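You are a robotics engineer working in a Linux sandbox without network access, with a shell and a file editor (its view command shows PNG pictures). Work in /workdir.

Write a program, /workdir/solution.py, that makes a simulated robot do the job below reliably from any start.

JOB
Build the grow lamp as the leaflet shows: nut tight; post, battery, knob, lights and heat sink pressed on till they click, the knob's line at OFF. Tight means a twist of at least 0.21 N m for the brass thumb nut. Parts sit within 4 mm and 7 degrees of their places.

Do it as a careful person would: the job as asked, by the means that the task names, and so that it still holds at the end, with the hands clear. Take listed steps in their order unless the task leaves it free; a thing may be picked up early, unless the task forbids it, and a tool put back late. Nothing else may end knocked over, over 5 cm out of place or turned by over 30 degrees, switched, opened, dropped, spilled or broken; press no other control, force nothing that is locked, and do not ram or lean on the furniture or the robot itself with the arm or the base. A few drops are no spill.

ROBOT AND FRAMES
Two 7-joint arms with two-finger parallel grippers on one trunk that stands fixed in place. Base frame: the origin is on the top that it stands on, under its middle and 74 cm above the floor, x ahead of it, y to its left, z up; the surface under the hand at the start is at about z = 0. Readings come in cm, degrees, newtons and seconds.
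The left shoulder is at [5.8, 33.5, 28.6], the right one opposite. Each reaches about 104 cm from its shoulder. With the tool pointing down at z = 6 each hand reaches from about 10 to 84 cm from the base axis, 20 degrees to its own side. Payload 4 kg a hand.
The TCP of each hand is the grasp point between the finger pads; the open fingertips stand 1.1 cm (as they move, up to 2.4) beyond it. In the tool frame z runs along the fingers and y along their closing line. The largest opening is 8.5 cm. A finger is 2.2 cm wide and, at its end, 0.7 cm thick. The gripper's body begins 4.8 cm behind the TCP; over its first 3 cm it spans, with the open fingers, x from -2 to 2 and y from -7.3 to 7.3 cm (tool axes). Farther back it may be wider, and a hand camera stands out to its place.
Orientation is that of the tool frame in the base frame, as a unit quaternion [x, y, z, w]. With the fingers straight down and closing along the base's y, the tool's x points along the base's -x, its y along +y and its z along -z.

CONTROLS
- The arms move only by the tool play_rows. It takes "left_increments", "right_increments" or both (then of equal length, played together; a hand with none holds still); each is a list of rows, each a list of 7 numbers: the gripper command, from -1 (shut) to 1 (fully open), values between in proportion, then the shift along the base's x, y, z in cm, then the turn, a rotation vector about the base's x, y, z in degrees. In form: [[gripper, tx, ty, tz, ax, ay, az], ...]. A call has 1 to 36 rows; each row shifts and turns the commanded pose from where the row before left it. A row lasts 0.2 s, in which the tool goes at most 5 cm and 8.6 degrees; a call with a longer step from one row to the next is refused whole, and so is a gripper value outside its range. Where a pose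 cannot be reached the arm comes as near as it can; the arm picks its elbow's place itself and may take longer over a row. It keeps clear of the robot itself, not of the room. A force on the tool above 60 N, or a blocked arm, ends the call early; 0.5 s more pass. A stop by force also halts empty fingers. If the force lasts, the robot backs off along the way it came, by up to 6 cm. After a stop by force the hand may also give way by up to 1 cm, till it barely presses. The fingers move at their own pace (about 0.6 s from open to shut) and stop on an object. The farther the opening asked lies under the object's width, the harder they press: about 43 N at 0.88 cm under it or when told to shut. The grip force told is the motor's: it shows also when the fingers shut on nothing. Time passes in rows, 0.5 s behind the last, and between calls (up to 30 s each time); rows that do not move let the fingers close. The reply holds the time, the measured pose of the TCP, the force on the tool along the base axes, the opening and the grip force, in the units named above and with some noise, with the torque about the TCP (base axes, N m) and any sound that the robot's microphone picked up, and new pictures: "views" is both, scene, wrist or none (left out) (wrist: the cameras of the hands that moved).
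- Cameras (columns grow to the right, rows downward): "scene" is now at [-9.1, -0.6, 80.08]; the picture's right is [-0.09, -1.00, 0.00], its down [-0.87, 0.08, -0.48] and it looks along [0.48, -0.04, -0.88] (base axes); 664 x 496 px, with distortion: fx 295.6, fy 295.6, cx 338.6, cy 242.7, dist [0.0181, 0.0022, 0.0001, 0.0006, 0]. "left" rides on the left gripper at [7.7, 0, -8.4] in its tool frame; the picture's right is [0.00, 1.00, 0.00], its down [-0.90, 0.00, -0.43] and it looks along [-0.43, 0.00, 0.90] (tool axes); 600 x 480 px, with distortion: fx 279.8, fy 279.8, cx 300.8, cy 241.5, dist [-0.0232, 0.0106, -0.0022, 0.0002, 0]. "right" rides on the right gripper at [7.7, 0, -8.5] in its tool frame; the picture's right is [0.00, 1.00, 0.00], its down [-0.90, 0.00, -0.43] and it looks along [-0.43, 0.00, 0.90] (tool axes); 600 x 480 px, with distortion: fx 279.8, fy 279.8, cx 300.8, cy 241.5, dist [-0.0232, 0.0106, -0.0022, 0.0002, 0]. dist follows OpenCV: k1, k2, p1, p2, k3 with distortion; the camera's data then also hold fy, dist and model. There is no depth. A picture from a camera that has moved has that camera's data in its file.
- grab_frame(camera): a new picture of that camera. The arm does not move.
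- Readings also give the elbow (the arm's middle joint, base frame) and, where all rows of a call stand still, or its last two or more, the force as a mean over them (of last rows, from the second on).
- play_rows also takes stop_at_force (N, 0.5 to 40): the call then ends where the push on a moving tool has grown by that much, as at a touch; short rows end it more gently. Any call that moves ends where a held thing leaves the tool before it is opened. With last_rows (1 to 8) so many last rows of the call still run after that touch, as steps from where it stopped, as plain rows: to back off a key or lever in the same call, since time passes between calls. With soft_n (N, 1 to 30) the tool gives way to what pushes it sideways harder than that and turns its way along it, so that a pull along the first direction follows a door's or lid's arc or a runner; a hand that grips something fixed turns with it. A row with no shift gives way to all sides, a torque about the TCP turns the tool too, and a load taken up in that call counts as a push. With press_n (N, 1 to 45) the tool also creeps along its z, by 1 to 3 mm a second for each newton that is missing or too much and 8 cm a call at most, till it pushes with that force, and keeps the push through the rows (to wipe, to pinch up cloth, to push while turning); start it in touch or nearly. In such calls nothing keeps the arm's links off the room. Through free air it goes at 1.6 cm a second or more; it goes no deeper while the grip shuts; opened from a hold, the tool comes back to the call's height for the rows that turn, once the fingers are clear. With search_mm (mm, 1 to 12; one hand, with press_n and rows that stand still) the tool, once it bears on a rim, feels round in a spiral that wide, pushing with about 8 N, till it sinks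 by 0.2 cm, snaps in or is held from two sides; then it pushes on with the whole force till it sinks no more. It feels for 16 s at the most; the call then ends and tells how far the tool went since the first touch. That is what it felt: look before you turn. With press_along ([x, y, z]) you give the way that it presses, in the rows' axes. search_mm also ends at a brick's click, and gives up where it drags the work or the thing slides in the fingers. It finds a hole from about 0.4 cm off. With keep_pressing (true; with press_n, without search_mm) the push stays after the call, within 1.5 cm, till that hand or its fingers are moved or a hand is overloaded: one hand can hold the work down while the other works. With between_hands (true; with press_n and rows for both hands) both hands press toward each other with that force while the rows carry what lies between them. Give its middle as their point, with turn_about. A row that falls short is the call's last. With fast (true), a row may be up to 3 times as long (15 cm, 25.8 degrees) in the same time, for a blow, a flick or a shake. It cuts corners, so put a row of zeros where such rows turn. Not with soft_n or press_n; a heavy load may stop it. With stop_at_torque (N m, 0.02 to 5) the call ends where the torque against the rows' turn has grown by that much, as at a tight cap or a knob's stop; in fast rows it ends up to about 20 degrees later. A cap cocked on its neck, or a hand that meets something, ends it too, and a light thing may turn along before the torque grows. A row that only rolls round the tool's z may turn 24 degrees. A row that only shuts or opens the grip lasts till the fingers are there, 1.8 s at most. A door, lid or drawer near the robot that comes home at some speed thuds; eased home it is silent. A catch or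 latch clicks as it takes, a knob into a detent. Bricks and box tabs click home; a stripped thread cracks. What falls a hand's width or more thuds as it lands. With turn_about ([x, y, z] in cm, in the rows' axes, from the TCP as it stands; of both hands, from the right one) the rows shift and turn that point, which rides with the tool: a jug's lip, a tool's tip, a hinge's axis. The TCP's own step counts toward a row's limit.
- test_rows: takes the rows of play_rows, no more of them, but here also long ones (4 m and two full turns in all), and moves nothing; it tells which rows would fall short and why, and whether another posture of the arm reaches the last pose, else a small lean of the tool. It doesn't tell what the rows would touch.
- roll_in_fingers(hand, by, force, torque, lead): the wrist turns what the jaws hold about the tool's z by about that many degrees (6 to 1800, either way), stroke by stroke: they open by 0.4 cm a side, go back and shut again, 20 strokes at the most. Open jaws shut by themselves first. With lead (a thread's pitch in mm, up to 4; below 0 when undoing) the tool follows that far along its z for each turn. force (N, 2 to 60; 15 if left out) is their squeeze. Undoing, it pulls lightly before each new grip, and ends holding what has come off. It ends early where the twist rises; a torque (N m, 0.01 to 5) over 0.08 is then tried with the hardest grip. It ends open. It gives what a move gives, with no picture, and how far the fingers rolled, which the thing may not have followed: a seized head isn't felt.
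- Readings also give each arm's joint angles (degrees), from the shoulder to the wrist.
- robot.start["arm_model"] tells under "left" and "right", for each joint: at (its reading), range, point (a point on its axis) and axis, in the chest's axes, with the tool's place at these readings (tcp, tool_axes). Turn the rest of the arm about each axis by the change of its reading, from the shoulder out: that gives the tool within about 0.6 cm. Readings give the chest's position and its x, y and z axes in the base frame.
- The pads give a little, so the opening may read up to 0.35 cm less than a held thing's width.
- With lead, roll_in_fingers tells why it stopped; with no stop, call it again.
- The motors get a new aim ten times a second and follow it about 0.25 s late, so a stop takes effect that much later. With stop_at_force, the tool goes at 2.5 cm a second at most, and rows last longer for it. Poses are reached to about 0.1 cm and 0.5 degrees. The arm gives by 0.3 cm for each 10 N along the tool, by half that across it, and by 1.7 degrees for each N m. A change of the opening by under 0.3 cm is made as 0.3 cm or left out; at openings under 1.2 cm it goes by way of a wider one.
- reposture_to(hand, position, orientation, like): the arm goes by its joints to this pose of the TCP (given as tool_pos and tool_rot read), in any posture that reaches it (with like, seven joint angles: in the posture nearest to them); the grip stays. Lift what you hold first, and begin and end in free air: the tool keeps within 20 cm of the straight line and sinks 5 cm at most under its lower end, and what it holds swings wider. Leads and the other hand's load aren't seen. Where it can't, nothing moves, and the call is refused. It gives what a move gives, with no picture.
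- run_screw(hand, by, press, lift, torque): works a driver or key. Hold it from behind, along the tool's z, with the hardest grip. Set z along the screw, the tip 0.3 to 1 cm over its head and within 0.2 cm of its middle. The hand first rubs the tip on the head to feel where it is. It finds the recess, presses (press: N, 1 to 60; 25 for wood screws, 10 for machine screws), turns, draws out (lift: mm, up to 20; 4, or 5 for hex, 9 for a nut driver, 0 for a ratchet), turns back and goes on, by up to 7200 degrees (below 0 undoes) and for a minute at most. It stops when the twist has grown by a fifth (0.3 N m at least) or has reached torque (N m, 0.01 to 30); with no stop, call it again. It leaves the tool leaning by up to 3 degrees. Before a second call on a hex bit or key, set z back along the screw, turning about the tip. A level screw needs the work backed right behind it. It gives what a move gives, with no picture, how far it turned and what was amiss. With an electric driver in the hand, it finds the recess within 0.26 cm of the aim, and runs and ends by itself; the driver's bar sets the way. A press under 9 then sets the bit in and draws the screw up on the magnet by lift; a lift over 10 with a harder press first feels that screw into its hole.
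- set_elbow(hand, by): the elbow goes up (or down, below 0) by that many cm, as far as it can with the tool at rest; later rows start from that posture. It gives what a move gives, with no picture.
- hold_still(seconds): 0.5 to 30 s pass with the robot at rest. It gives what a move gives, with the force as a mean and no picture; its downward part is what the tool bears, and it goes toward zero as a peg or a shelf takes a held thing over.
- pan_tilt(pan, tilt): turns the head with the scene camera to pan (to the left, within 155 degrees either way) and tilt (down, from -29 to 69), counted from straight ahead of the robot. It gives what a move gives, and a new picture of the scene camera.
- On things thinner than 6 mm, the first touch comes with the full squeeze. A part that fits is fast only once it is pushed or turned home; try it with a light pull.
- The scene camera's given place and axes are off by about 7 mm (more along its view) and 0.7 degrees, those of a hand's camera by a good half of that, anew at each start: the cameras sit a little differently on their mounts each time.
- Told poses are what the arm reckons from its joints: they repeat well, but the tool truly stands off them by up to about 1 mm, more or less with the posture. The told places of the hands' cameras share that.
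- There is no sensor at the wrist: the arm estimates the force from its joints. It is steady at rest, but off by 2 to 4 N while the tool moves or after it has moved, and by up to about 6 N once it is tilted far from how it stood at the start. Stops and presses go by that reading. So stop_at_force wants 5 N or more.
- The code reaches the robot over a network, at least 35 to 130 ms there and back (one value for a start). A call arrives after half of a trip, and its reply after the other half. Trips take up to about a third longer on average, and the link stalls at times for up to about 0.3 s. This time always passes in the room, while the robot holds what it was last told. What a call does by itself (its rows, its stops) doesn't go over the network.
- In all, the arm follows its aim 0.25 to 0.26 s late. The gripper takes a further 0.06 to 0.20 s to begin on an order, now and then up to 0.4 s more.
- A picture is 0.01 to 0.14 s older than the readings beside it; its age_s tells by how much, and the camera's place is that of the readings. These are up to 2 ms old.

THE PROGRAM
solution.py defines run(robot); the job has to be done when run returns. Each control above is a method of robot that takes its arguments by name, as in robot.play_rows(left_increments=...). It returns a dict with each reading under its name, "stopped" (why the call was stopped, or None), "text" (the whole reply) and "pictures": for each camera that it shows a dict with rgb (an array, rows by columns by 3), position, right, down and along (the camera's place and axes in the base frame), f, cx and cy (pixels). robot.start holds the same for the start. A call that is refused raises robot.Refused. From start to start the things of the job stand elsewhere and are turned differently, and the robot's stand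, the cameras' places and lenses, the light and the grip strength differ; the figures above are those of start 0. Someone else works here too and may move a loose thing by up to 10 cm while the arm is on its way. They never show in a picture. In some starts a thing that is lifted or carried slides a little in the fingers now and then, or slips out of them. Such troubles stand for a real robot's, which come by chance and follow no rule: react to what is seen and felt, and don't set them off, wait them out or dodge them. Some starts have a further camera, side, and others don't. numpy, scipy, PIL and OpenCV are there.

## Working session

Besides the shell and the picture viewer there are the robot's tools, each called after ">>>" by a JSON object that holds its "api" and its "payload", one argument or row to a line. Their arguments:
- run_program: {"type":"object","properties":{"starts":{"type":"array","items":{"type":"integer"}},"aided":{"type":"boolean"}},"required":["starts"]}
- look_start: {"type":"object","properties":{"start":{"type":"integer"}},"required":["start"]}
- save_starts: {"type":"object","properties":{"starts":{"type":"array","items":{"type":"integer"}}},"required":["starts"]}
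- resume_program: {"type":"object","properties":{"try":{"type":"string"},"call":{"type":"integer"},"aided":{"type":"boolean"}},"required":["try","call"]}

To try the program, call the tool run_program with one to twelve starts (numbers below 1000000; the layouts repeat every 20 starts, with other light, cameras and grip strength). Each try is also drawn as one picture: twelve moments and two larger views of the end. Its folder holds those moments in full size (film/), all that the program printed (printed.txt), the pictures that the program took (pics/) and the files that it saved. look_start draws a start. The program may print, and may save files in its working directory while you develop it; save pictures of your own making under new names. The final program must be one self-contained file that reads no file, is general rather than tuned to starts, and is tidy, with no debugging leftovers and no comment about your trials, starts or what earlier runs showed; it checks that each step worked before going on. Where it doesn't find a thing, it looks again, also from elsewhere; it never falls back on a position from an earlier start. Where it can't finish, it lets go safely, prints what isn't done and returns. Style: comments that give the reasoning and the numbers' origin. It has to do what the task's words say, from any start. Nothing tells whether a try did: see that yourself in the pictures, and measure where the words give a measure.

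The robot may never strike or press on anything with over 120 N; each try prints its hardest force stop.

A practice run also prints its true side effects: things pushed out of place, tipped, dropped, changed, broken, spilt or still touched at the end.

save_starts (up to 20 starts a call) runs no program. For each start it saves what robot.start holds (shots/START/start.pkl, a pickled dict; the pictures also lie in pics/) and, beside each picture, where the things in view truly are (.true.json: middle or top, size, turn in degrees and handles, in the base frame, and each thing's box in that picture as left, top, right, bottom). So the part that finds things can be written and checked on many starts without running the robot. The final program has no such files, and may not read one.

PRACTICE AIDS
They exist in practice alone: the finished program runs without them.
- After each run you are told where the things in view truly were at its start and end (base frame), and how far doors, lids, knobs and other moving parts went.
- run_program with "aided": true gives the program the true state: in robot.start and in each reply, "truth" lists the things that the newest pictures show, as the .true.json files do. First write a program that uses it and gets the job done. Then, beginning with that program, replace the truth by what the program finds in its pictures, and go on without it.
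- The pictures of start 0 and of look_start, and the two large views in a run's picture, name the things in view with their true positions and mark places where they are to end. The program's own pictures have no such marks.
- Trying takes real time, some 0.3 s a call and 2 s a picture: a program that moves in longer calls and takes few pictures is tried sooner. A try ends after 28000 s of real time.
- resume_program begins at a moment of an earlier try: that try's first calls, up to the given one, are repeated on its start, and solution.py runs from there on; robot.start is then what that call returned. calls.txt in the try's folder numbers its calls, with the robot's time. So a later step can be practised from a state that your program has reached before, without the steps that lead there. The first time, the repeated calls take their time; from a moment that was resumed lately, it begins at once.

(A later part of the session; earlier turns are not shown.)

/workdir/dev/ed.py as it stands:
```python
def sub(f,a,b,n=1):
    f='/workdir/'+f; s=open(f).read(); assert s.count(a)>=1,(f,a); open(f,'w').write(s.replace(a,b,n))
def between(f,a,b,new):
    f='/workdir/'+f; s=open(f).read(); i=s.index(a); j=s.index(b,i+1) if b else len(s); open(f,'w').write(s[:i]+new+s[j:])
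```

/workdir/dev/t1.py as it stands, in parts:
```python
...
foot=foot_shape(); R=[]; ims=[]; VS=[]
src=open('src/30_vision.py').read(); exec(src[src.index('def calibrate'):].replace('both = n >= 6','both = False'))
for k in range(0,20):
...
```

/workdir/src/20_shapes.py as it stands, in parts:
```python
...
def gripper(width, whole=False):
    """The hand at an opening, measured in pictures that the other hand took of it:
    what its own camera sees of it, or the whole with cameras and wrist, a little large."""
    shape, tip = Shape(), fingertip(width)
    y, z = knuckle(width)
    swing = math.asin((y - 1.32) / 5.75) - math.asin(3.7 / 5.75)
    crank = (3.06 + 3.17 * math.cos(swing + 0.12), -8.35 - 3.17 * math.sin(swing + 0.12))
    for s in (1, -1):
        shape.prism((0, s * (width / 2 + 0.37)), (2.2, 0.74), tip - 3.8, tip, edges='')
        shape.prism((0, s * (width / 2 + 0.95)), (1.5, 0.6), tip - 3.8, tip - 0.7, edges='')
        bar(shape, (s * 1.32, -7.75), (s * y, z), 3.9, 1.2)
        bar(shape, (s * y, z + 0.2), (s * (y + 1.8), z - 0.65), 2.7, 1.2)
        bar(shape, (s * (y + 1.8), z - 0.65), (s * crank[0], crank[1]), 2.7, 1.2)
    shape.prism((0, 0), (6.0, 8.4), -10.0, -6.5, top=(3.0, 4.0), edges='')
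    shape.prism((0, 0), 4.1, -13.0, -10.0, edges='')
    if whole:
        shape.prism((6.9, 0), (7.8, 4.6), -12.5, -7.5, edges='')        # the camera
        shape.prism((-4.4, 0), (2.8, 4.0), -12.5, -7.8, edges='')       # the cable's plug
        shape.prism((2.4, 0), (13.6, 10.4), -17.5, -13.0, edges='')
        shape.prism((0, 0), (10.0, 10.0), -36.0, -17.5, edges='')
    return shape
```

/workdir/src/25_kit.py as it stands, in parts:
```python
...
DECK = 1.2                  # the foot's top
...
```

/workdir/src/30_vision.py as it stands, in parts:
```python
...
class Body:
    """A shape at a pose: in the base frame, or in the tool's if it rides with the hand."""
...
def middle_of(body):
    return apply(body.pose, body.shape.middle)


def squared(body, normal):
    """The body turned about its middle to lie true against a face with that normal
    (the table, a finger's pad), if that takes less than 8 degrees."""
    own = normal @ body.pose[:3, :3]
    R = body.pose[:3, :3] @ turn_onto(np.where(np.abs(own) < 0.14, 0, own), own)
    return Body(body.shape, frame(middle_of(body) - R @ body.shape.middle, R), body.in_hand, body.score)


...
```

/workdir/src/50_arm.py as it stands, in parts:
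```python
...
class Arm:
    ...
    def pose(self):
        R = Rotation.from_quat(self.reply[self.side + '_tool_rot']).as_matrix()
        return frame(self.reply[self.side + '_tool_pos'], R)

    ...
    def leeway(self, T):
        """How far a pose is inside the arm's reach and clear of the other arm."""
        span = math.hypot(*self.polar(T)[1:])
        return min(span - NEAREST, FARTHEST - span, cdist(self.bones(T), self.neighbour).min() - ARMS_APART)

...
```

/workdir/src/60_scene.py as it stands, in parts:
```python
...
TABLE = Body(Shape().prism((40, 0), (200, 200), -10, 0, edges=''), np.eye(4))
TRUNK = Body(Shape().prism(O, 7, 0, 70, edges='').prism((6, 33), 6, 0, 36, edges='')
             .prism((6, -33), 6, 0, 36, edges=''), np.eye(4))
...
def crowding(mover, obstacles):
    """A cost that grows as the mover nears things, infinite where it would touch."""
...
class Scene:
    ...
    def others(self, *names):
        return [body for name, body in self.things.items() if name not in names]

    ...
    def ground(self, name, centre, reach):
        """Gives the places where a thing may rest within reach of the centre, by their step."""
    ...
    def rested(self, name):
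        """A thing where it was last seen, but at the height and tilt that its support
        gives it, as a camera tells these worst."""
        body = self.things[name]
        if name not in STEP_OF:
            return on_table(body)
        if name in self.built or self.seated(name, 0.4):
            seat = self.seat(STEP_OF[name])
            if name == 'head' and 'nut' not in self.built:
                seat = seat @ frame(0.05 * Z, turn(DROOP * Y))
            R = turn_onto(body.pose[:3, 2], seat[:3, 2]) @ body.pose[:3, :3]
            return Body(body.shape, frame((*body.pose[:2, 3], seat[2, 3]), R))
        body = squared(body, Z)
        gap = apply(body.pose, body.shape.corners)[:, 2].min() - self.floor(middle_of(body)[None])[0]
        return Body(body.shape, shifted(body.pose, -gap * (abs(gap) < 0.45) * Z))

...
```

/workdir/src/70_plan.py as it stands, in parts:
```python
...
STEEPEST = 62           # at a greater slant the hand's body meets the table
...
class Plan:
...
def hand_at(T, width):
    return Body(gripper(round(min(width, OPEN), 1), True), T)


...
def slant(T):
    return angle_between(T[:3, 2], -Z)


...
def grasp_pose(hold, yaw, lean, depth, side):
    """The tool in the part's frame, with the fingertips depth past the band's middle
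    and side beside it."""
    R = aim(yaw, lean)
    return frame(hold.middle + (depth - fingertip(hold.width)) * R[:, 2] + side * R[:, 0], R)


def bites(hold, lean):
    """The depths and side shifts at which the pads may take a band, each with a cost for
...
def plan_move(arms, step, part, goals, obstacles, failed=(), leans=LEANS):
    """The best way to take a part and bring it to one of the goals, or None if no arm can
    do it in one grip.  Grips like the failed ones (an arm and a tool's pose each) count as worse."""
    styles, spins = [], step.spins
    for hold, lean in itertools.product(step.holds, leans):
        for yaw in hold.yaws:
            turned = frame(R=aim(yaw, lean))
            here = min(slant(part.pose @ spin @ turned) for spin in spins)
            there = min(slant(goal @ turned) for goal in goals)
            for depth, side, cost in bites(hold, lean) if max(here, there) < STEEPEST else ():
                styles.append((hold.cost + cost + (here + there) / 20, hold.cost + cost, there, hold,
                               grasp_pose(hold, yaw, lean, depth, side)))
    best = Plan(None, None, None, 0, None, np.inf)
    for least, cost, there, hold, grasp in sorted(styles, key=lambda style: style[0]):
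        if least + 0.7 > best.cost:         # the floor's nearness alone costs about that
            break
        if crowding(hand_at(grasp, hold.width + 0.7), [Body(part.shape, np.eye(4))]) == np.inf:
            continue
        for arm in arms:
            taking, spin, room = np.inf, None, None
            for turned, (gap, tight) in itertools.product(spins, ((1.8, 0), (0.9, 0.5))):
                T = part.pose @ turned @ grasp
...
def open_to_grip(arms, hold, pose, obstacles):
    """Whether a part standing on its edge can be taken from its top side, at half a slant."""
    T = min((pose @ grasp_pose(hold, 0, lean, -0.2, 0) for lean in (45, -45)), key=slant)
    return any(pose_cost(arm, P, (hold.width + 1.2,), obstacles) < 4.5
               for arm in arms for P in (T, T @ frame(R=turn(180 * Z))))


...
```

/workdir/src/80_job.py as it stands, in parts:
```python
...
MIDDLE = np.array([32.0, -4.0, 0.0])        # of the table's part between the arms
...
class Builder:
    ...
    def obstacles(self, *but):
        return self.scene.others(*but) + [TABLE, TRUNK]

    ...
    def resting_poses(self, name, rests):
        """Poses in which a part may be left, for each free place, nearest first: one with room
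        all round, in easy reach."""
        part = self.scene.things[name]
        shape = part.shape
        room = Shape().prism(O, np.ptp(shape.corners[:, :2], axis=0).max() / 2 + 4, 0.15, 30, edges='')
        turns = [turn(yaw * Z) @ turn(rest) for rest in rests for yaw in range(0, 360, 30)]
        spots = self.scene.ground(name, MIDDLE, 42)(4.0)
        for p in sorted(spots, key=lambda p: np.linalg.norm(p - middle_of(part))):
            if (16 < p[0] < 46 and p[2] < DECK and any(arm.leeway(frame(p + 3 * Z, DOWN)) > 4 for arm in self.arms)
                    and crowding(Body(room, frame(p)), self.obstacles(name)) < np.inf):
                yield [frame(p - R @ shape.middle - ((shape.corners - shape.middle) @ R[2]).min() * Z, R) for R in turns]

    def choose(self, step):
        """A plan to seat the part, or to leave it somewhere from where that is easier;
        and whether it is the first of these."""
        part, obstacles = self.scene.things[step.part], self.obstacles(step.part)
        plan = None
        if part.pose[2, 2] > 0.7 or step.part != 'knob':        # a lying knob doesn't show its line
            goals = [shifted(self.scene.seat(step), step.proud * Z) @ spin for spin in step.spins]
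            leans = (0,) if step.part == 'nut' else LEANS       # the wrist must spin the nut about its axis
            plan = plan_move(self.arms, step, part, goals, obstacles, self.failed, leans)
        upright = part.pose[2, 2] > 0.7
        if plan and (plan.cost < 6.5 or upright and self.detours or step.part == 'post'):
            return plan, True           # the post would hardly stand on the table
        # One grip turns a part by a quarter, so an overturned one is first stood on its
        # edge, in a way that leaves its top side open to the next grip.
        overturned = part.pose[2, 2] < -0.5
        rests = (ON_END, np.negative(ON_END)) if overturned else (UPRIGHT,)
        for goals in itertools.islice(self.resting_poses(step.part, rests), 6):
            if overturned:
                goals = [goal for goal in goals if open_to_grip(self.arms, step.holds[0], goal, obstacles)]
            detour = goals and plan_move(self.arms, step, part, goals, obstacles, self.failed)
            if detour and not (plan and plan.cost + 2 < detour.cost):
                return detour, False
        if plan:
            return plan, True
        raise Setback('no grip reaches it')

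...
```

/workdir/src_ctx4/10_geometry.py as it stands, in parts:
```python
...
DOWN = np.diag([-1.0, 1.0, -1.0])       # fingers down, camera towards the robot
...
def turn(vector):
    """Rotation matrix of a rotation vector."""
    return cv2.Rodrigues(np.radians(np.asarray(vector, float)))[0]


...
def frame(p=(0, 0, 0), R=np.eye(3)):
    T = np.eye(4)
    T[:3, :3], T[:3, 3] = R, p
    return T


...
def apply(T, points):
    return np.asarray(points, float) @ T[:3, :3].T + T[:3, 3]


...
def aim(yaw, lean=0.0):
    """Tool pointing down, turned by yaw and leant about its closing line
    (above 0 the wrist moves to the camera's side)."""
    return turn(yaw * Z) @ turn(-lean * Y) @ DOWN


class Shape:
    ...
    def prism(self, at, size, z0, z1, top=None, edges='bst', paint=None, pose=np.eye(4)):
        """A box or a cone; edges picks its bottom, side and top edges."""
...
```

```bash
cd /workdir/dev && python3 - <<'E'
from ed import *
sub('src/20_shapes.py',"""        shape.prism((6.9, 0), (7.8, 4.6), -12.5, -7.5, edges='')        # the camera
""","""        shape.prism((0, 0), (3.1, 4.2), -1.55, 1.55, edges='', pose=frame((8.3, 0, -9.75), turn(-25 * Y)))     # the camera
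        shape.prism((5.6, 0), (4.0, 4.2), -13.0, -9.9, edges='')        # its strut
""")
g='src/70_plan.py'
between(g,"        for yaw in hold.yaws:\n            turned","    best = Plan(None",
'''        for yaw in hold.yaws:
            turned = frame(R=aim(yaw, lean))
            ends = [min(poses, key=lambda T: slant(T @ turned)) for poses in (starts, goals)]
            here, there = (slant(T @ turned) for T in ends)
            for depth, side, cost in bites(hold, lean) if max(here, there) < STEEPEST else ():
                grasp = grasp_pose(hold, yaw, lean, depth, side)
                if all(lowest(hand_at(T @ grasp, hold.width)) > lowest(Body(part.shape, T)) + 0.06 for T in ends):
                    styles.append((hold.cost + cost + (here + there) / 20, hold.cost + cost, there, hold, grasp))
''')
sub(g,"    styles, spins = [], step.spins\n","    styles, spins = [], step.spins\n    starts = [part.pose @ spin for spin in spins]\n")
sub('src/30_vision.py',"def squared(",'''def lowest(body):
    return (body.shape.corners @ body.pose[2, :3]).min() + body.pose[2, 3]


def squared(''')
sub('src/60_scene.py',"gap = apply(body.pose, body.shape.corners)[:, 2].min() - self.floor","gap = lowest(body) - self.floor")
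f='src/80_job.py'
sub(f,"return self.scene.others(*but) + [TABLE, TRUNK]","return [TABLE, TRUNK] + self.scene.others(*but)")
between(f,"        spots = self.scene.ground(name, MIDDLE, 42)","    def choose",
'''        given = []
        for p in sorted(self.scene.ground(name, MIDDLE, 42)(3.0), key=lambda p: np.linalg.norm(p - middle_of(part))):
            if (16 < p[0] < 46 and p[2] < DECK and all(np.linalg.norm(p - other) > 8 for other in given)
                    and any(arm.leeway(frame(p + 3 * Z, DOWN)) > 4 for arm in self.arms)
                    and crowding(Body(room, frame(p)), self.obstacles(name)) < np.inf):
                given.append(p)
                yield [frame(p - (R @ shape.middle) * [1, 1, 0] - lowest(Body(shape, frame(R=R))) * Z, R) for R in turns]

''')
sub(f,"for yaw in range(0, 360, 30)]\n        given","for yaw in range(0, 360, 20)]\n        given")
sub(f,"self.resting_poses(step.part, rests), 6)","self.resting_poses(step.part, rests), 10)")
sub(g,"obstacles) < 4.5","obstacles) < 4.2")
E
cd /workdir && (timeout 570 python3 dev/t7.py > view/a.txt & timeout 500 python3 dev/t5.py 0 5 13 18 > view/b.txt; wait; cat view/a.txt view/b.txt)
```

```text
4 red light [-0.07  1.    0.  ] no grip reaches it
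15 white light [ 0.35 -0.94  0.  ] r sl33>60 c9.7 d0.18 s-0.6 to[ 41. -22.   1.] 4s | l sl0>0 c0.9 d0.53 s0.0 to[ 30. -18.  16.] 1s
4 nut (180, 0, 0) r sl45>45 c8.2 d0.03 s-0.6 to[32. 29.  2.] 6s | l sl47>45 c7.8 d0.03 s0.0 to[32. 29.  1.] 1s | r sl0>0 c0.9 d0.50 s0.0 to[16.  2. 18.] 0s
0 nut (180, 0, 0) r sl45>45 c7.8 d0.03 s-0.6 to[23. 26.  2.] 2s | l sl45>45 c7.0 d0.33 s0.3 to[ 38. -25.   1.] 3s | r sl0>0 c0.8 d0.50 s0.0 to[34.  4. 18.] 0s
5 nut (90, 0, 0) r sl47>45 c7.6 d0.03 s-0.0 to[26. 29.  1.] 2s | r sl0>0 c0.8 d0.50 s0.0 to[31. 12. 18.] 0s
1 knob (180, 0, 0) l sl30>61 c8.3 d-0.06 s0.3 to[38. 32.  2.] 2s | r sl45>45 c7.9 d0.27 s-0.3 to[ 32. -13.   1.] 7s | l sl0>0 c0.8 d0.62 s0.0 to[21.  3.  2.] 0s
2 knob (90, 0, 0) l sl47>45 c8.0 d-0.18 s0.0 to[41.  2.  1.] 5s | l sl0>0 c0.8 d0.62 s0.0 to[23. -5.  2.] 0s
3 blue light (180, 0, 0) l sl45>45 c8.2 d0.05 s-0.6 to[ 38. -34.   2.] 8s | r sl45>45 c5.8 d0.65 s0.0 to[38.  8.  1.] 8s | r sl0>0 c0.8 d0.53 s0.0 to[26. -7. 16.] 1s
6 heat sink (180, 0, 0) no grip reaches it
7 head (180, 0, 0) no grip reaches it
8 post (88, 0, 0) r sl28>60 c9.2 d0.89 s-0.6 to[43.  8. 10.] 1s
9 spacer (90, 0, 0) no grip reaches it
10 battery (90, 0, 0) l sl45>45 c6.2 d0.86 s-0.3 to[ 17. -19.   1.] 12s | l sl0>0 c0.7 d0.85 s0.0 to[ 25. -13.   3.] 0s
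0 sauc:l0/0.0/1.1 batt:r0/0.0/0.8 knob:r0/0.0/1.4 post:r0/0.0/0.4 head:l0/0.0/1.0 spac:r0/-0.0/2.5 nut:r0/-0.0/0.8 red :l0/0.0/1.4 blue:l0/0.0/1.7 whit:l10/0.2/3.2 heat:l0/0.0/0.9 6s
5 sauc:l0/0.0/0.9 batt:r0/0.0/0.8 knob:l0/0.0/1.7 post:l0/0.0/0.6 head:r0/0.0/1.0 spac:r10/0.2/3.9 nut:r0/-0.0/1.0 red :l0/0.0/1.5 blue:l0/0.0/1.2 whit:r0/0.0/2.2 heat:l0/0.0/0.7 7s
13 sauc:r0/0.0/1.0 batt:r0/0.0/0.8 knob:r0/0.0/1.0 post:r0/0.0/0.4 head:r0/0.0/1.2 spac:r0/-0.0/2.2 nut:r0/-0.0/0.8 red :l0/0.0/1.7 blue:l0/0.3/2.3 whit:r20/0.2/4.0 heat:l10/-0.1/1.8 7s
18 sauc:l0/0.0/1.2 batt:r0/0.0/0.8 knob:r0/0.0/1.3 post:r0/0.0/0.4 head:r0/0.0/1.2 spac:r10/0.2/3.7 nut:r0/-0.0/1.2 red :l0/0.0/0.9 blue:l0/0.0/1.6 whit:r20/0.2/4.4 heat:l0/0.0/0.7 8s
```

```bash
cd /workdir; wc -l src/*.py dev/*.py; ls runs | tail -20
```

```text
   228 src/10_geometry.py
    45 src/20_shapes.py
   214 src/25_kit.py
   278 src/30_vision.py
   193 src/35_search.py
   197 src/50_arm.py
   135 src/60_scene.py
   157 src/70_plan.py
   524 src/80_job.py
    40 dev/ba.py
    91 dev/base0.py
     4 dev/ed.py
    16 dev/err.py
    54 dev/exp.py
    15 dev/exp2.py
    12 dev/final.py
    83 dev/hook.py
    16 dev/ins.py
    97 dev/lib.py
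     4 dev/m1.py
    27 dev/m2.py
    23 dev/m3.py
    21 dev/meas.py
     8 dev/montage.py
    11 dev/s3.py
    28 dev/survey.py
    21 dev/t1.py
    28 dev/t2.py
    31 dev/t3.py
     8 dev/t4.py
    21 dev/t5.py
     5 dev/t6.py
    26 dev/t7.py
    25 dev/x.py
  2686 total
012_start8
013_start0
014_start1
014_start2
014_start3
014_start4
014_start5
014_start6
015_start1
015_start10
015_start11
015_start15
015_start3
015_start4
015_start6
015_start7
015_start8
015_start9
016_start0
017_start0
```

```bash
cd /workdir; cat src/10_geometry.py src/20_shapes.py src/25_kit.py
```

```text
import itertools
import math
from dataclasses import dataclass, field
from functools import cached_property, lru_cache

import cv2
import numpy as np
from scipy.ndimage import maximum_filter
from scipy.spatial.distance import cdist
from scipy.spatial.transform import Rotation

# ---------------------------------------------------------------- geometry
# Lengths are in cm and angles in degrees.  A pose is a 4 x 4 matrix.

X, Y, Z = np.eye(3)
DOWN = np.diag([-1.0, 1.0, -1.0])       # fingers down, camera towards the robot


def unit(v):
    return v / (np.linalg.norm(v, axis=-1, keepdims=True) + 1e-12)


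def wrap(angle, period=360.0):
    return (angle + period / 2) % period - period / 2


def turn(vector):
    """Rotation matrix of a rotation vector."""
    return cv2.Rodrigues(np.radians(np.asarray(vector, float)))[0]


def turn_of(R):
    return Rotation.from_matrix(R).as_rotvec(degrees=True)


def frame(p=(0, 0, 0), R=np.eye(3)):
    T = np.eye(4)
    T[:3, :3], T[:3, 3] = R, p
    return T


def inverse(T):
    return frame(-T[:3, :3].T @ T[:3, 3], T[:3, :3].T)


def apply(T, points):
    return np.asarray(points, float) @ T[:3, :3].T + T[:3, 3]


def shifted(T, by):
    return frame(T[:3, 3] + by, T[:3, :3])


def nudged(T, step):
    """T after a small shift and turn (six numbers) about its own origin."""
    return frame(T[:3, 3] + step[:3], turn(step[3:]) @ T[:3, :3])


def offset(A, B):
    """The shift and turn (six numbers) that take pose A to pose B."""
    return np.r_[B[:3, 3] - A[:3, 3], turn_of(B[:3, :3] @ A[:3, :3].T)]


def heading(v):
    return math.degrees(math.atan2(v[1], v[0]))


def angle_between(a, b):
    return math.degrees(math.acos(np.clip(unit(a) @ unit(b), -1, 1)))


def turn_onto(a, b):
    """The least rotation that takes direction a to direction b."""
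    return turn(unit(np.cross(a, b)) * angle_between(a, b))


def aim(yaw, lean=0.0):
    """Tool pointing down, turned by yaw and leant about its closing line
    (above 0 the wrist moves to the camera's side)."""
    return turn(yaw * Z) @ turn(-lean * Y) @ DOWN


class Shape:
    """A rigid thing: convex solids, the edges a camera sees, and coloured spots."""

    def __init__(self):
        self.solids, self.hull, self._edges, self._spots = [], [], [], []

    def line(self, a, b, side, other=None, smooth=False):
        """An edge between faces with the normals side and other.  A smooth one
        (a facet border of a round face) shows only where it is the outline."""
        a, b = np.asarray(a, float), np.asarray(b, float)
        length = np.linalg.norm(b - a)
        n = int(length / 0.3) + 1
        rest = np.r_[(b - a) / n, side, side if other is None else other, smooth]
        self._edges += [np.r_[a + (b - a) * (i + 0.5) / n, rest] for i in range(n)]

    @staticmethod
    def outline(at, size, z):
        """Corners of a rectangle (size is a pair) or a circle (size is its radius)."""
        if np.ndim(size):
            xy = np.array([[1, 1], [-1, 1], [-1, -1], [1, -1]]) * np.asarray(size) / 2
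        else:
            a = np.linspace(0, 2 * np.pi, 72 if size > 2 else 32, endpoint=False)
            xy = size * np.c_[np.cos(a), np.sin(a)]
        return np.c_[xy + at, np.full(len(xy), z)]

    def mark(self, at, size, z, up=1):
        """The rim of a hole or a label on a level face."""
        ring = self.outline(at, size, z)
        for a, b in zip(ring, np.roll(ring, -1, 0)):
            self.line(a, b, up * Z)
        return self

    def rounding(self, size, z, radius):
        """The outline of a box's rounded top edges."""
        for t in np.radians([0, 22.5, 45, 67.5, 90]):
            ring = self.outline((0, 0), np.subtract(size, 2 * radius * (1 - math.sin(t))),
                                z - radius * (1 - math.cos(t)))
            for a, b in zip(ring, np.roll(ring, -1, 0)):
                out = unit(np.cross(b - a, Z))
                self.line(a, b, *(math.sin(t + d) * out + math.cos(t + d) * Z
                                  for d in (-np.pi / 16, np.pi / 16)), smooth=True)
        return self

    def prism(self, at, size, z0, z1, top=None, edges='bst', paint=None, pose=np.eye(4)):
        """A box or a cone; edges picks its bottom, side and top edges."""
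        low = apply(pose, self.outline(at, size, z0))
        high = apply(pose, self.outline(at, size if top is None else top, z1))
        up, n = pose[:3, 2], len(low)
        sides = unit(np.cross(np.roll(low, -1, 0) - low, high - low))
        for i in range(n if edges else 0):
            j = (i + 1) % n
            if 'b' in edges:
                self.line(low[i], low[j], sides[i], -up)
            if 't' in edges:
                self.line(high[i], high[j], sides[i], up)
            if 's' in edges:
                self.line(low[i], high[i], sides[i], sides[i - 1], smooth=n > 4)
        some = slice(None, None, max(1, n // 16))
        normals = np.vstack([sides[some], up, -up])
        anchors = np.vstack([low[some], high[0], low[0]])
        self.solids.append((normals, (normals * anchors).sum(1)))
        self.hull.append((low[some], high[some]))
        if paint:
            for i in range(0, n, max(1, n // 8)):
                j = (i + 1) % n
                self.spot((low[i] + low[j] + high[i] + high[j]) / 4, paint, sides[i])
        return self

    def spot(self, p, colour, normal=Z):
        self._spots.append((np.asarray(p, float), np.asarray(normal, float), colour))
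        return self

    def spots_round(self, radius, z, colour, up=1):
        for p in self.outline((0, 0), radius, z)[::4 if radius <= 2 else 9]:
            self.spot(p, colour, up * Z)
        return self

    @cached_property
    def edges(self):
        e = np.array(self._edges)
        return e[:, 0:3], e[:, 3:6], e[:, 6:9], e[:, 9:12], e[:, 12] > 0

    @cached_property
    def spots(self):
        return tuple(np.array(column) for column in zip(*self._spots))

    @cached_property
    def corners(self):
        return np.vstack([np.vstack(pair) for pair in self.hull])

    @cached_property
    def middle(self):
        return (self.corners.min(0) + self.corners.max(0)) / 2

    @cached_property
    def radius(self):
        return np.linalg.norm(self.corners - self.middle, axis=1).max()

    @cached_property
    def skin(self):
        """Points along the solids' edges, a centimetre apart at most."""
        points = []
        for low, high in self.hull:
            for a, b in zip(np.vstack([low, high, low]),
                            np.vstack([np.roll(low, 1, 0), np.roll(high, 1, 0), high])):
                points.append(np.linspace(a, b, int(np.linalg.norm(b - a)) + 2))
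        points = np.vstack(points)
        return points[np.unique(np.round(points / 0.35), axis=0, return_index=True)[1]]

    def gaps(self, points):
        """How far each point is outside each solid (at least), below 0 inside."""
        return np.array([(points @ n.T - d).max(1) for n, d in self.solids])

    def way_out(self, points, way, margin=0.0):
        """How far each point must go that way to be past the shape, grown by margin."""
        need = np.zeros(len(points))
        for n, d in self.solids:
            slope = n @ way
            slope[np.abs(slope) < 1e-6] = 1e-6
            cross = (d + margin - points @ n.T) / slope
            enter, leave = cross[:, slope < 0].max(1), cross[:, slope > 0].min(1)
            need = np.maximum(need, np.where(enter < leave, leave, 0))
        return need

    def hides(self, points, eye, margin=-0.02):
        """Which points the solids, grown by margin, hide from the eye."""
        hidden = np.zeros(len(points), bool)
        rays = unit(points - eye)
        if not (np.linalg.norm(np.cross(rays, self.middle - eye), axis=1) < self.radius + 0.5).any():
            return hidden
        for n, d in self.solids:
            here, there = points @ n.T - d - margin, eye @ n.T - d - margin
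            cross = here / (here - there + 1e-12)
            enter = np.where(here > 0, np.where(there > 0, 2, cross), 0).max(1)
            leave = np.where((here <= 0) & (there > 0), cross, 1).min(1)
            hidden |= enter < leave
        return hidden


def facing(edges, eye):
    """Which edge samples show from the eye (or from each of many eyes)."""
    P, _, A, B, smooth = edges
    a = eye @ A.T > (P * A).sum(1)
    b = eye @ B.T > (P * B).sum(1)
    return np.where(smooth, a ^ b, a | b)


# ---------------------------------------------------------------- the hand

def knuckle(width):
    """(y, z) of a finger's outer pivot: its 5.75 cm link swings about (1.32, -7.75)."""
    sine = (min(width, 8.5) / 2 - 0.55) / 5.75
    return 1.32 + 5.75 * sine, -7.75 + 5.75 * math.sqrt(1 - sine * sine)


def fingertip(width):
    """How far the fingertips stand beyond the TCP: 1.1 cm open, 2.4 cm shut."""
    return knuckle(width)[1] + 4.45


def bar(shape, a, b, breadth, thickness):
    """Adds a link from a to b, both (y, z) in the tool frame."""
    a, b = np.r_[0, a], np.r_[0, b]
    w = unit(b - a)
    shape.prism((0, 0), (breadth, thickness), -0.4, np.linalg.norm(b - a) + 0.4, edges='',
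                pose=frame(a, np.c_[X, np.cross(w, X), w]))


@lru_cache(maxsize=None)
def gripper(width, whole=False):
    """The hand at an opening, measured in pictures that the other hand took of it:
    what its own camera sees of it, or the whole with cameras and wrist, a little large."""
    shape, tip = Shape(), fingertip(width)
    y, z = knuckle(width)
    swing = math.asin((y - 1.32) / 5.75) - math.asin(3.7 / 5.75)
    crank = (3.06 + 3.17 * math.cos(swing + 0.12), -8.35 - 3.17 * math.sin(swing + 0.12))
    for s in (1, -1):
        shape.prism((0, s * (width / 2 + 0.37)), (2.2, 0.74), tip - 3.8, tip, edges='')
        shape.prism((0, s * (width / 2 + 0.95)), (1.5, 0.6), tip - 3.8, tip - 0.7, edges='')
        bar(shape, (s * 1.32, -7.75), (s * y, z), 3.9, 1.2)
        bar(shape, (s * y, z + 0.2), (s * (y + 1.8), z - 0.65), 2.7, 1.2)
        bar(shape, (s * (y + 1.8), z - 0.65), (s * crank[0], crank[1]), 2.7, 1.2)
    shape.prism((0, 0), (6.0, 8.4), -10.0, -6.5, top=(3.0, 4.0), edges='')
    shape.prism((0, 0), 4.1, -13.0, -10.0, edges='')
    if whole:
        shape.prism((0, 0), (3.1, 4.2), -1.55, 1.55, edges='', pose=frame((8.3, 0, -9.75), turn(-25 * Y)))     # the camera
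        shape.prism((5.6, 0), (4.0, 4.2), -13.0, -9.9, edges='')        # its strut
        shape.prism((-4.4, 0), (2.8, 4.0), -12.5, -7.8, edges='')       # the cable's plug
        shape.prism((2.4, 0), (13.6, 10.4), -17.5, -13.0, edges='')
        shape.prism((0, 0), (10.0, 10.0), -36.0, -17.5, edges='')
    return shape


# ---------------------------------------------------------------- the kit
# Sizes were measured in close-up pictures.  Each thing's origin is at its bottom,
# and in the finished lamp all of them have the foot's heading.

DECK = 1.2                  # the foot's top
SOCKET, RING, BAY, PIN = (-8.51, 2.62), (1.51, 2.2), (-7.47, -4.19), (8.47, -4.15)
HOLES = {'red': 6.2, 'blue': 10.0, 'white': 13.8}       # along the head, as its labels say
HEAD_TOP = 1.38
TRAY_FLOOR = 0.4
STANDS = {'post': (5.5, 2.0), 'spacer': (-6.0, -8.0)}       # holder and peg on the yellow tray
O = (0, 0)


def foot_shape():
    s = Shape().prism(O, (22.7, 13.7), 0, DECK, edges='').rounding((23, 14), DECK, 0.3)
    s.prism(SOCKET, (3.09, 3.09), DECK, 4.6).mark(SOCKET, (2.27, 2.27), 4.6)
    s.prism(RING, 3.69, DECK, 1.5, edges='bt').mark(RING, 3.46, 1.5)
    s.prism(BAY, (5.52, 3.33), DECK, 2.0).mark(BAY, (5.16, 2.97), 2.0)
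    s.prism(PIN, 0.27, DECK, 2.2, edges='st')
    for x, y in itertools.product((-10, -4, 6, 10), (-1.2, 2, 6)):
        s.spot((x, y, DECK), 'olive')
    return s


def tray_shape(colour):
    s = Shape().prism(O, (24, 28), 0, TRAY_FLOOR, edges='')
    for k, (length, out) in enumerate(((25, 14.5), (29, 12.5)) * 2):
        side = frame(R=turn(90 * k * Z))
        s.prism((0, out - 0.35), (length - 1, 0.7), 0, 1.45, edges='', pose=side)
        s.line(*apply(side, [(x, out, 1.35) for x in (2 - length / 2, length / 2 - 2)]), Z)
        for x in (-0.4, -0.15, 0.15, 0.4):
            s.spot(apply(side, (x * length, out - 1.8, TRAY_FLOOR)), colour)
    return s


def yellow_tray_shape():
    """With the post's holder and the spacer's peg."""
    s = tray_shape('yellow').prism(STANDS['post'], (3.3, 3.3), TRAY_FLOOR, 3.4, paint='wood')
    return s.prism(STANDS['spacer'], 0.33, TRAY_FLOOR, 1.4, edges='t')


def grey_tray_shape():
    """With three wooden rings for the lights."""
    s = tray_shape('grey')
    for x in (-6.5, 0, 6.5):
        s.prism((x, -8.5), 1.6, TRAY_FLOOR, 1.4, paint='wood')
    return s


def leaflet_shape():
    """An A3 sheet on a stand, leaning back from its lower edge."""
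    board = frame(R=turn(-27 * X))
    s = Shape().prism((0, 0.15), (42, 0.3), 0, 29.7, pose=board)
    for x, z in itertools.product((-20.3, 20.3), (4, 9, 14)):
        s.spot(apply(board, (x, 0, z)), 'paper', -board[:3, 1])
    for x in np.linspace(-20, 20, 9):       # the bare table just before it tells its depth
        s.spot(apply(board, (x, 0, 0.5)), 'paper', -board[:3, 1]).spot((x, -1.2, 0), 'wood')
    return s.spot((-22.5, 1, 0), 'wood').spot((22.5, 1, 0), 'wood')


def head_shape():
    s = Shape().prism(O, (2.7, 2.7), 0, 2.0).mark(O, (1.22, 1.22), 2.0).mark(O, (1.22, 1.22), 0, -1)
    s.prism((2.55, 0), (2.4, 1.75), 0, 1.72, edges='t')
    s.prism((10, 0), (12.4, 4.8), 0, HEAD_TOP)
    for x in HOLES.values():
        s.mark((x, 0), 0.95, HEAD_TOP).mark((x, 0), 0.95, 0, -1)
        s.spot((x, 1.7, HEAD_TOP), 'white').spot((x, 1.7, 0), 'white', -Z).spot((x, -1.7, 0), 'white', -Z)
    for x, colour in ((HOLES['red'], 'line'), (HOLES['blue'], 'label')):
        s.mark((x, -1.86), (3.18, 1.13), HEAD_TOP)
        s.spot((x - 1.2, -1.86, HEAD_TOP), colour).spot((x + 1.2, -1.86, HEAD_TOP), colour)
    for x in (4.33, 15.67):
        s.prism((x, 0), (0.3, 3.73), HEAD_TOP, 1.87, edges='t')
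    return s.spot((2.5, 0, 1.72), 'white').spot((2.5, 0, 0), 'white', -Z)


def sink_shape():
    """A hollow lid with eight fins; of the inner ones only the ends show well."""
    s = Shape().prism(O, (12.3, 4.7), 0, 1.6, edges='bs', paint='black').mark(O, (11.8, 4.2), 0, -1)
    fins = np.linspace(-2.25, 2.25, 8)
    for y in fins[[0, -1]]:
        s.prism((0, y), (12.3, 0.2), 1.6, 2.4, edges='st')
    for x in (-6.15, 6.15):
        for a, b in zip(fins, fins[1:]):
            s.line((x, a + 0.1, 1.6), (x, b - 0.1, 1.6), Z, x * X)
        for y in fins[1:-1]:
            s.line((x, y - 0.1, 2.4), (x, y + 0.1, 2.4), Z, x * X)
            for side in (-0.1, 0.1):
                s.line((x, y + side, 1.6), (x, y + side, 2.4), side * Y, x * X)
    for x, y in itertools.product((-5.3, -2, 2, 5.3), (-1.3, 1.3)):
        s.spot((x, y, 2.0), 'black').spot((x, y, 0), 'black', -Z)
    return s


def post_shape():
    s = Shape().prism(O, (1.8, 1.8), 0, 12.0, edges='bs').prism(O, (2.7, 2.7), 12.0, 12.5)
    s.prism(O, (1.2, 1.2), 12.5, 14.35).prism(O, 0.35, 14.35, 16.6, edges='st')
    return s


def battery_shape():
    s = Shape().prism(O, (5.0, 2.8), 0, 2.8)
    for x, y in itertools.product((-2.15, 2.15), (-1, 1)):
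        s.spot((x, y * 0.8, 2.8), 'green').spot((x, y * 0.8, 0), 'green', -Z).spot((x, y * 1.4, 1.4), 'green', y * Y)
    return s.spot((2.5, 0, 1.4), 'green', X).spot((-2.5, 0, 1.4), 'green', -X)


def knob_shape():
    s = Shape().prism(O, 1.4, 0, 1.6, paint='shaded').prism(O, 1.4, 1.6, 1.8, 1.28, edges='t')
    s.mark((0, 0.65), (0.2, 1.1), 1.8)
    for x, y in ((-0.75, 0), (0.75, 0), (0, -0.75)):
        s.spot((x, y, 1.8), 'white').spot((x, y, 0), 'white', -Z)
    return s


def washer_shape(radius, bore, z0, z1, colour):
    s = Shape().prism(O, radius, z0, z1, paint=colour).mark(O, bore, z1)
    return s.spots_round((radius + bore) / 2, z1, colour).spots_round((radius + bore) / 2, z0, colour, -1)


def nut_shape():
    return washer_shape(1.5, 0.42, 0.4, 1.4, 'brass').prism(O, 0.85, 0, 0.4, edges='bs').mark(O, 0.42, 0, -1)


def saucer_shape():
    s = Shape().prism(O, 3.12, 0, 2.0, 3.9, paint='clay').mark(O, 3.47, 2.0)
    return s.spots_round(2.1, 2.0, 'clay').spots_round(2.1, 0, 'clay', -1)


def light_shape(colour):
    s = Shape().prism(O, 1.3, 1.0, 2.2, paint='shaded' if colour == 'white' else colour)
    s.prism(O, 0.88, 0.3, 1.0, edges='s', paint='cream').prism(O, 0.58, 0, 0.3, 0.88, edges='bs')
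    return s.spots_round(0.7, 2.2, colour).spot((0, 0, 2.2), colour).spots_round(0.3, 0, 'cream', -1)


UPRIGHT, UPSIDE_DOWN, ON_SIDE, ON_END = (0, 0, 0), (180, 0, 0), (90, 0, 0), (0, 90, 0)


@dataclass(eq=False)
class Kind:
    """What is known of a thing before it is seen."""
    shape: Shape
    period: float               # the turn about its z after which it is the same; 0 if round
    colour: str = None          # a colour that always shows near its middle
    rests: tuple = (UPRIGHT,)   # the ways that it can lie


ANY_WAY = (UPRIGHT, UPSIDE_DOWN, ON_SIDE)
KINDS = {
    'foot': Kind(foot_shape(), 360),
    'yellow tray': Kind(yellow_tray_shape(), 360),
    'grey tray': Kind(grey_tray_shape(), 360),
    'leaflet': Kind(leaflet_shape(), 360),
    'saucer': Kind(saucer_shape(), 0, 'clay', (UPRIGHT, UPSIDE_DOWN)),
    'battery': Kind(battery_shape(), 180, 'green', (UPRIGHT, ON_SIDE, ON_END)),
    'knob': Kind(knob_shape(), 0, 'white', ANY_WAY),
    'post': Kind(post_shape(), 90, None, (UPRIGHT, (88, 0, 0))),
    'head': Kind(head_shape(), 360, 'white', ANY_WAY + ((-90, 0, 0),)),
    'spacer': Kind(washer_shape(1.1, 0.65, 0, 0.8, 'dark'), 0, 'dark', (UPRIGHT, ON_SIDE)),
    'nut': Kind(nut_shape(), 0, 'brass', ANY_WAY),
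    **{colour + ' light': Kind(light_shape(colour), 0, colour, ANY_WAY) for colour in HOLES},
    'heat sink': Kind(sink_shape(), 180, 'black', ANY_WAY),
}


@dataclass(eq=False)
class Hold:
    """A way to take a part: across width, with the pads on the band from low to high."""
    width: float
    low: float
    high: float
    yaws: tuple = (0,)      # of the tool about the part's z, besides those that symmetry gives
    x: float = 0.0
    cost: float = 0.0

    @property
    def middle(self):
        return np.array([self.x, 0, (self.low + self.high) / 2])


@dataclass(eq=False)
class Step:
    """One step of the leaflet."""
    part: str
    on: str             # what carries it
    seat: tuple         # where its origin ends, in that thing's frame
    entry: float        # how far above that it first meets anything,
    lodged: float       # below what height it has found its way in,
    proud: float        # and at what height it rests under a light push
    holds: tuple
    period: int = 0     # it may be seated at any multiple of this turn; 0 at any turn
    clicks: bool = True

    @property
    def spins(self):
        return [frame(R=turn(angle * Z)) for angle in range(0, 360, self.period or 15)]


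STEPS = (
    Step('saucer', 'foot', (*RING, DECK), 0.3, 0.22, 0, (Hold(7.8, 0.7, 2.0),), clicks=False),
    Step('battery', 'foot', (*BAY, DECK), 0.8, 0.35, 0.1, (Hold(2.8, 1.1, 2.8), Hold(5.0, 1.1, 2.8, (90,), cost=0.5)), 180),
    Step('knob', 'foot', (*PIN, DECK), 1.0, 0.55, 0.2, (Hold(2.8, 0.35, 1.6, tuple(range(0, 360, 15))),), 360),
    Step('post', 'foot', (*SOCKET, DECK), 3.4, 0.7, 0.15, (Hold(1.2, 12.6, 14.35), Hold(1.8, 8.5, 11.0, cost=2)), 90),
    Step('head', 'post', (0, 0, 12.5), 4.1, 1.2, 0,
         (Hold(2.7, 0.35, 2.0, (0, 180)), Hold(4.8, 0.2, 1.38, (0, 180), 7.4, 1.5)), 360, clicks=False),
    Step('spacer', 'head', (0, 0, 2.0), 2.1, 1.4, 0, (Hold(2.2, 0.15, 0.8),), clicks=False),
    Step('nut', 'head', (0, 0, 2.8), 1.3, 1.08, 0.8, (Hold(3.0, 0.4, 1.4),), clicks=False),
    *(Step(colour + ' light', 'head', (x, 0, HEAD_TOP - 1.0), 1.0, 0.68, 0.4, (Hold(2.6, 1.15, 2.2),))
      for colour, x in HOLES.items()),
    Step('heat sink', 'head', (10, 0, HEAD_TOP), 1.15, 0.45, 0.15, (Hold(4.7, 0.5, 2.4),), 180),
)
STEP_OF = {step.part: step for step in STEPS}
DROOP = 2.5         # degrees by which the head hangs on the post till the nut is tight
```

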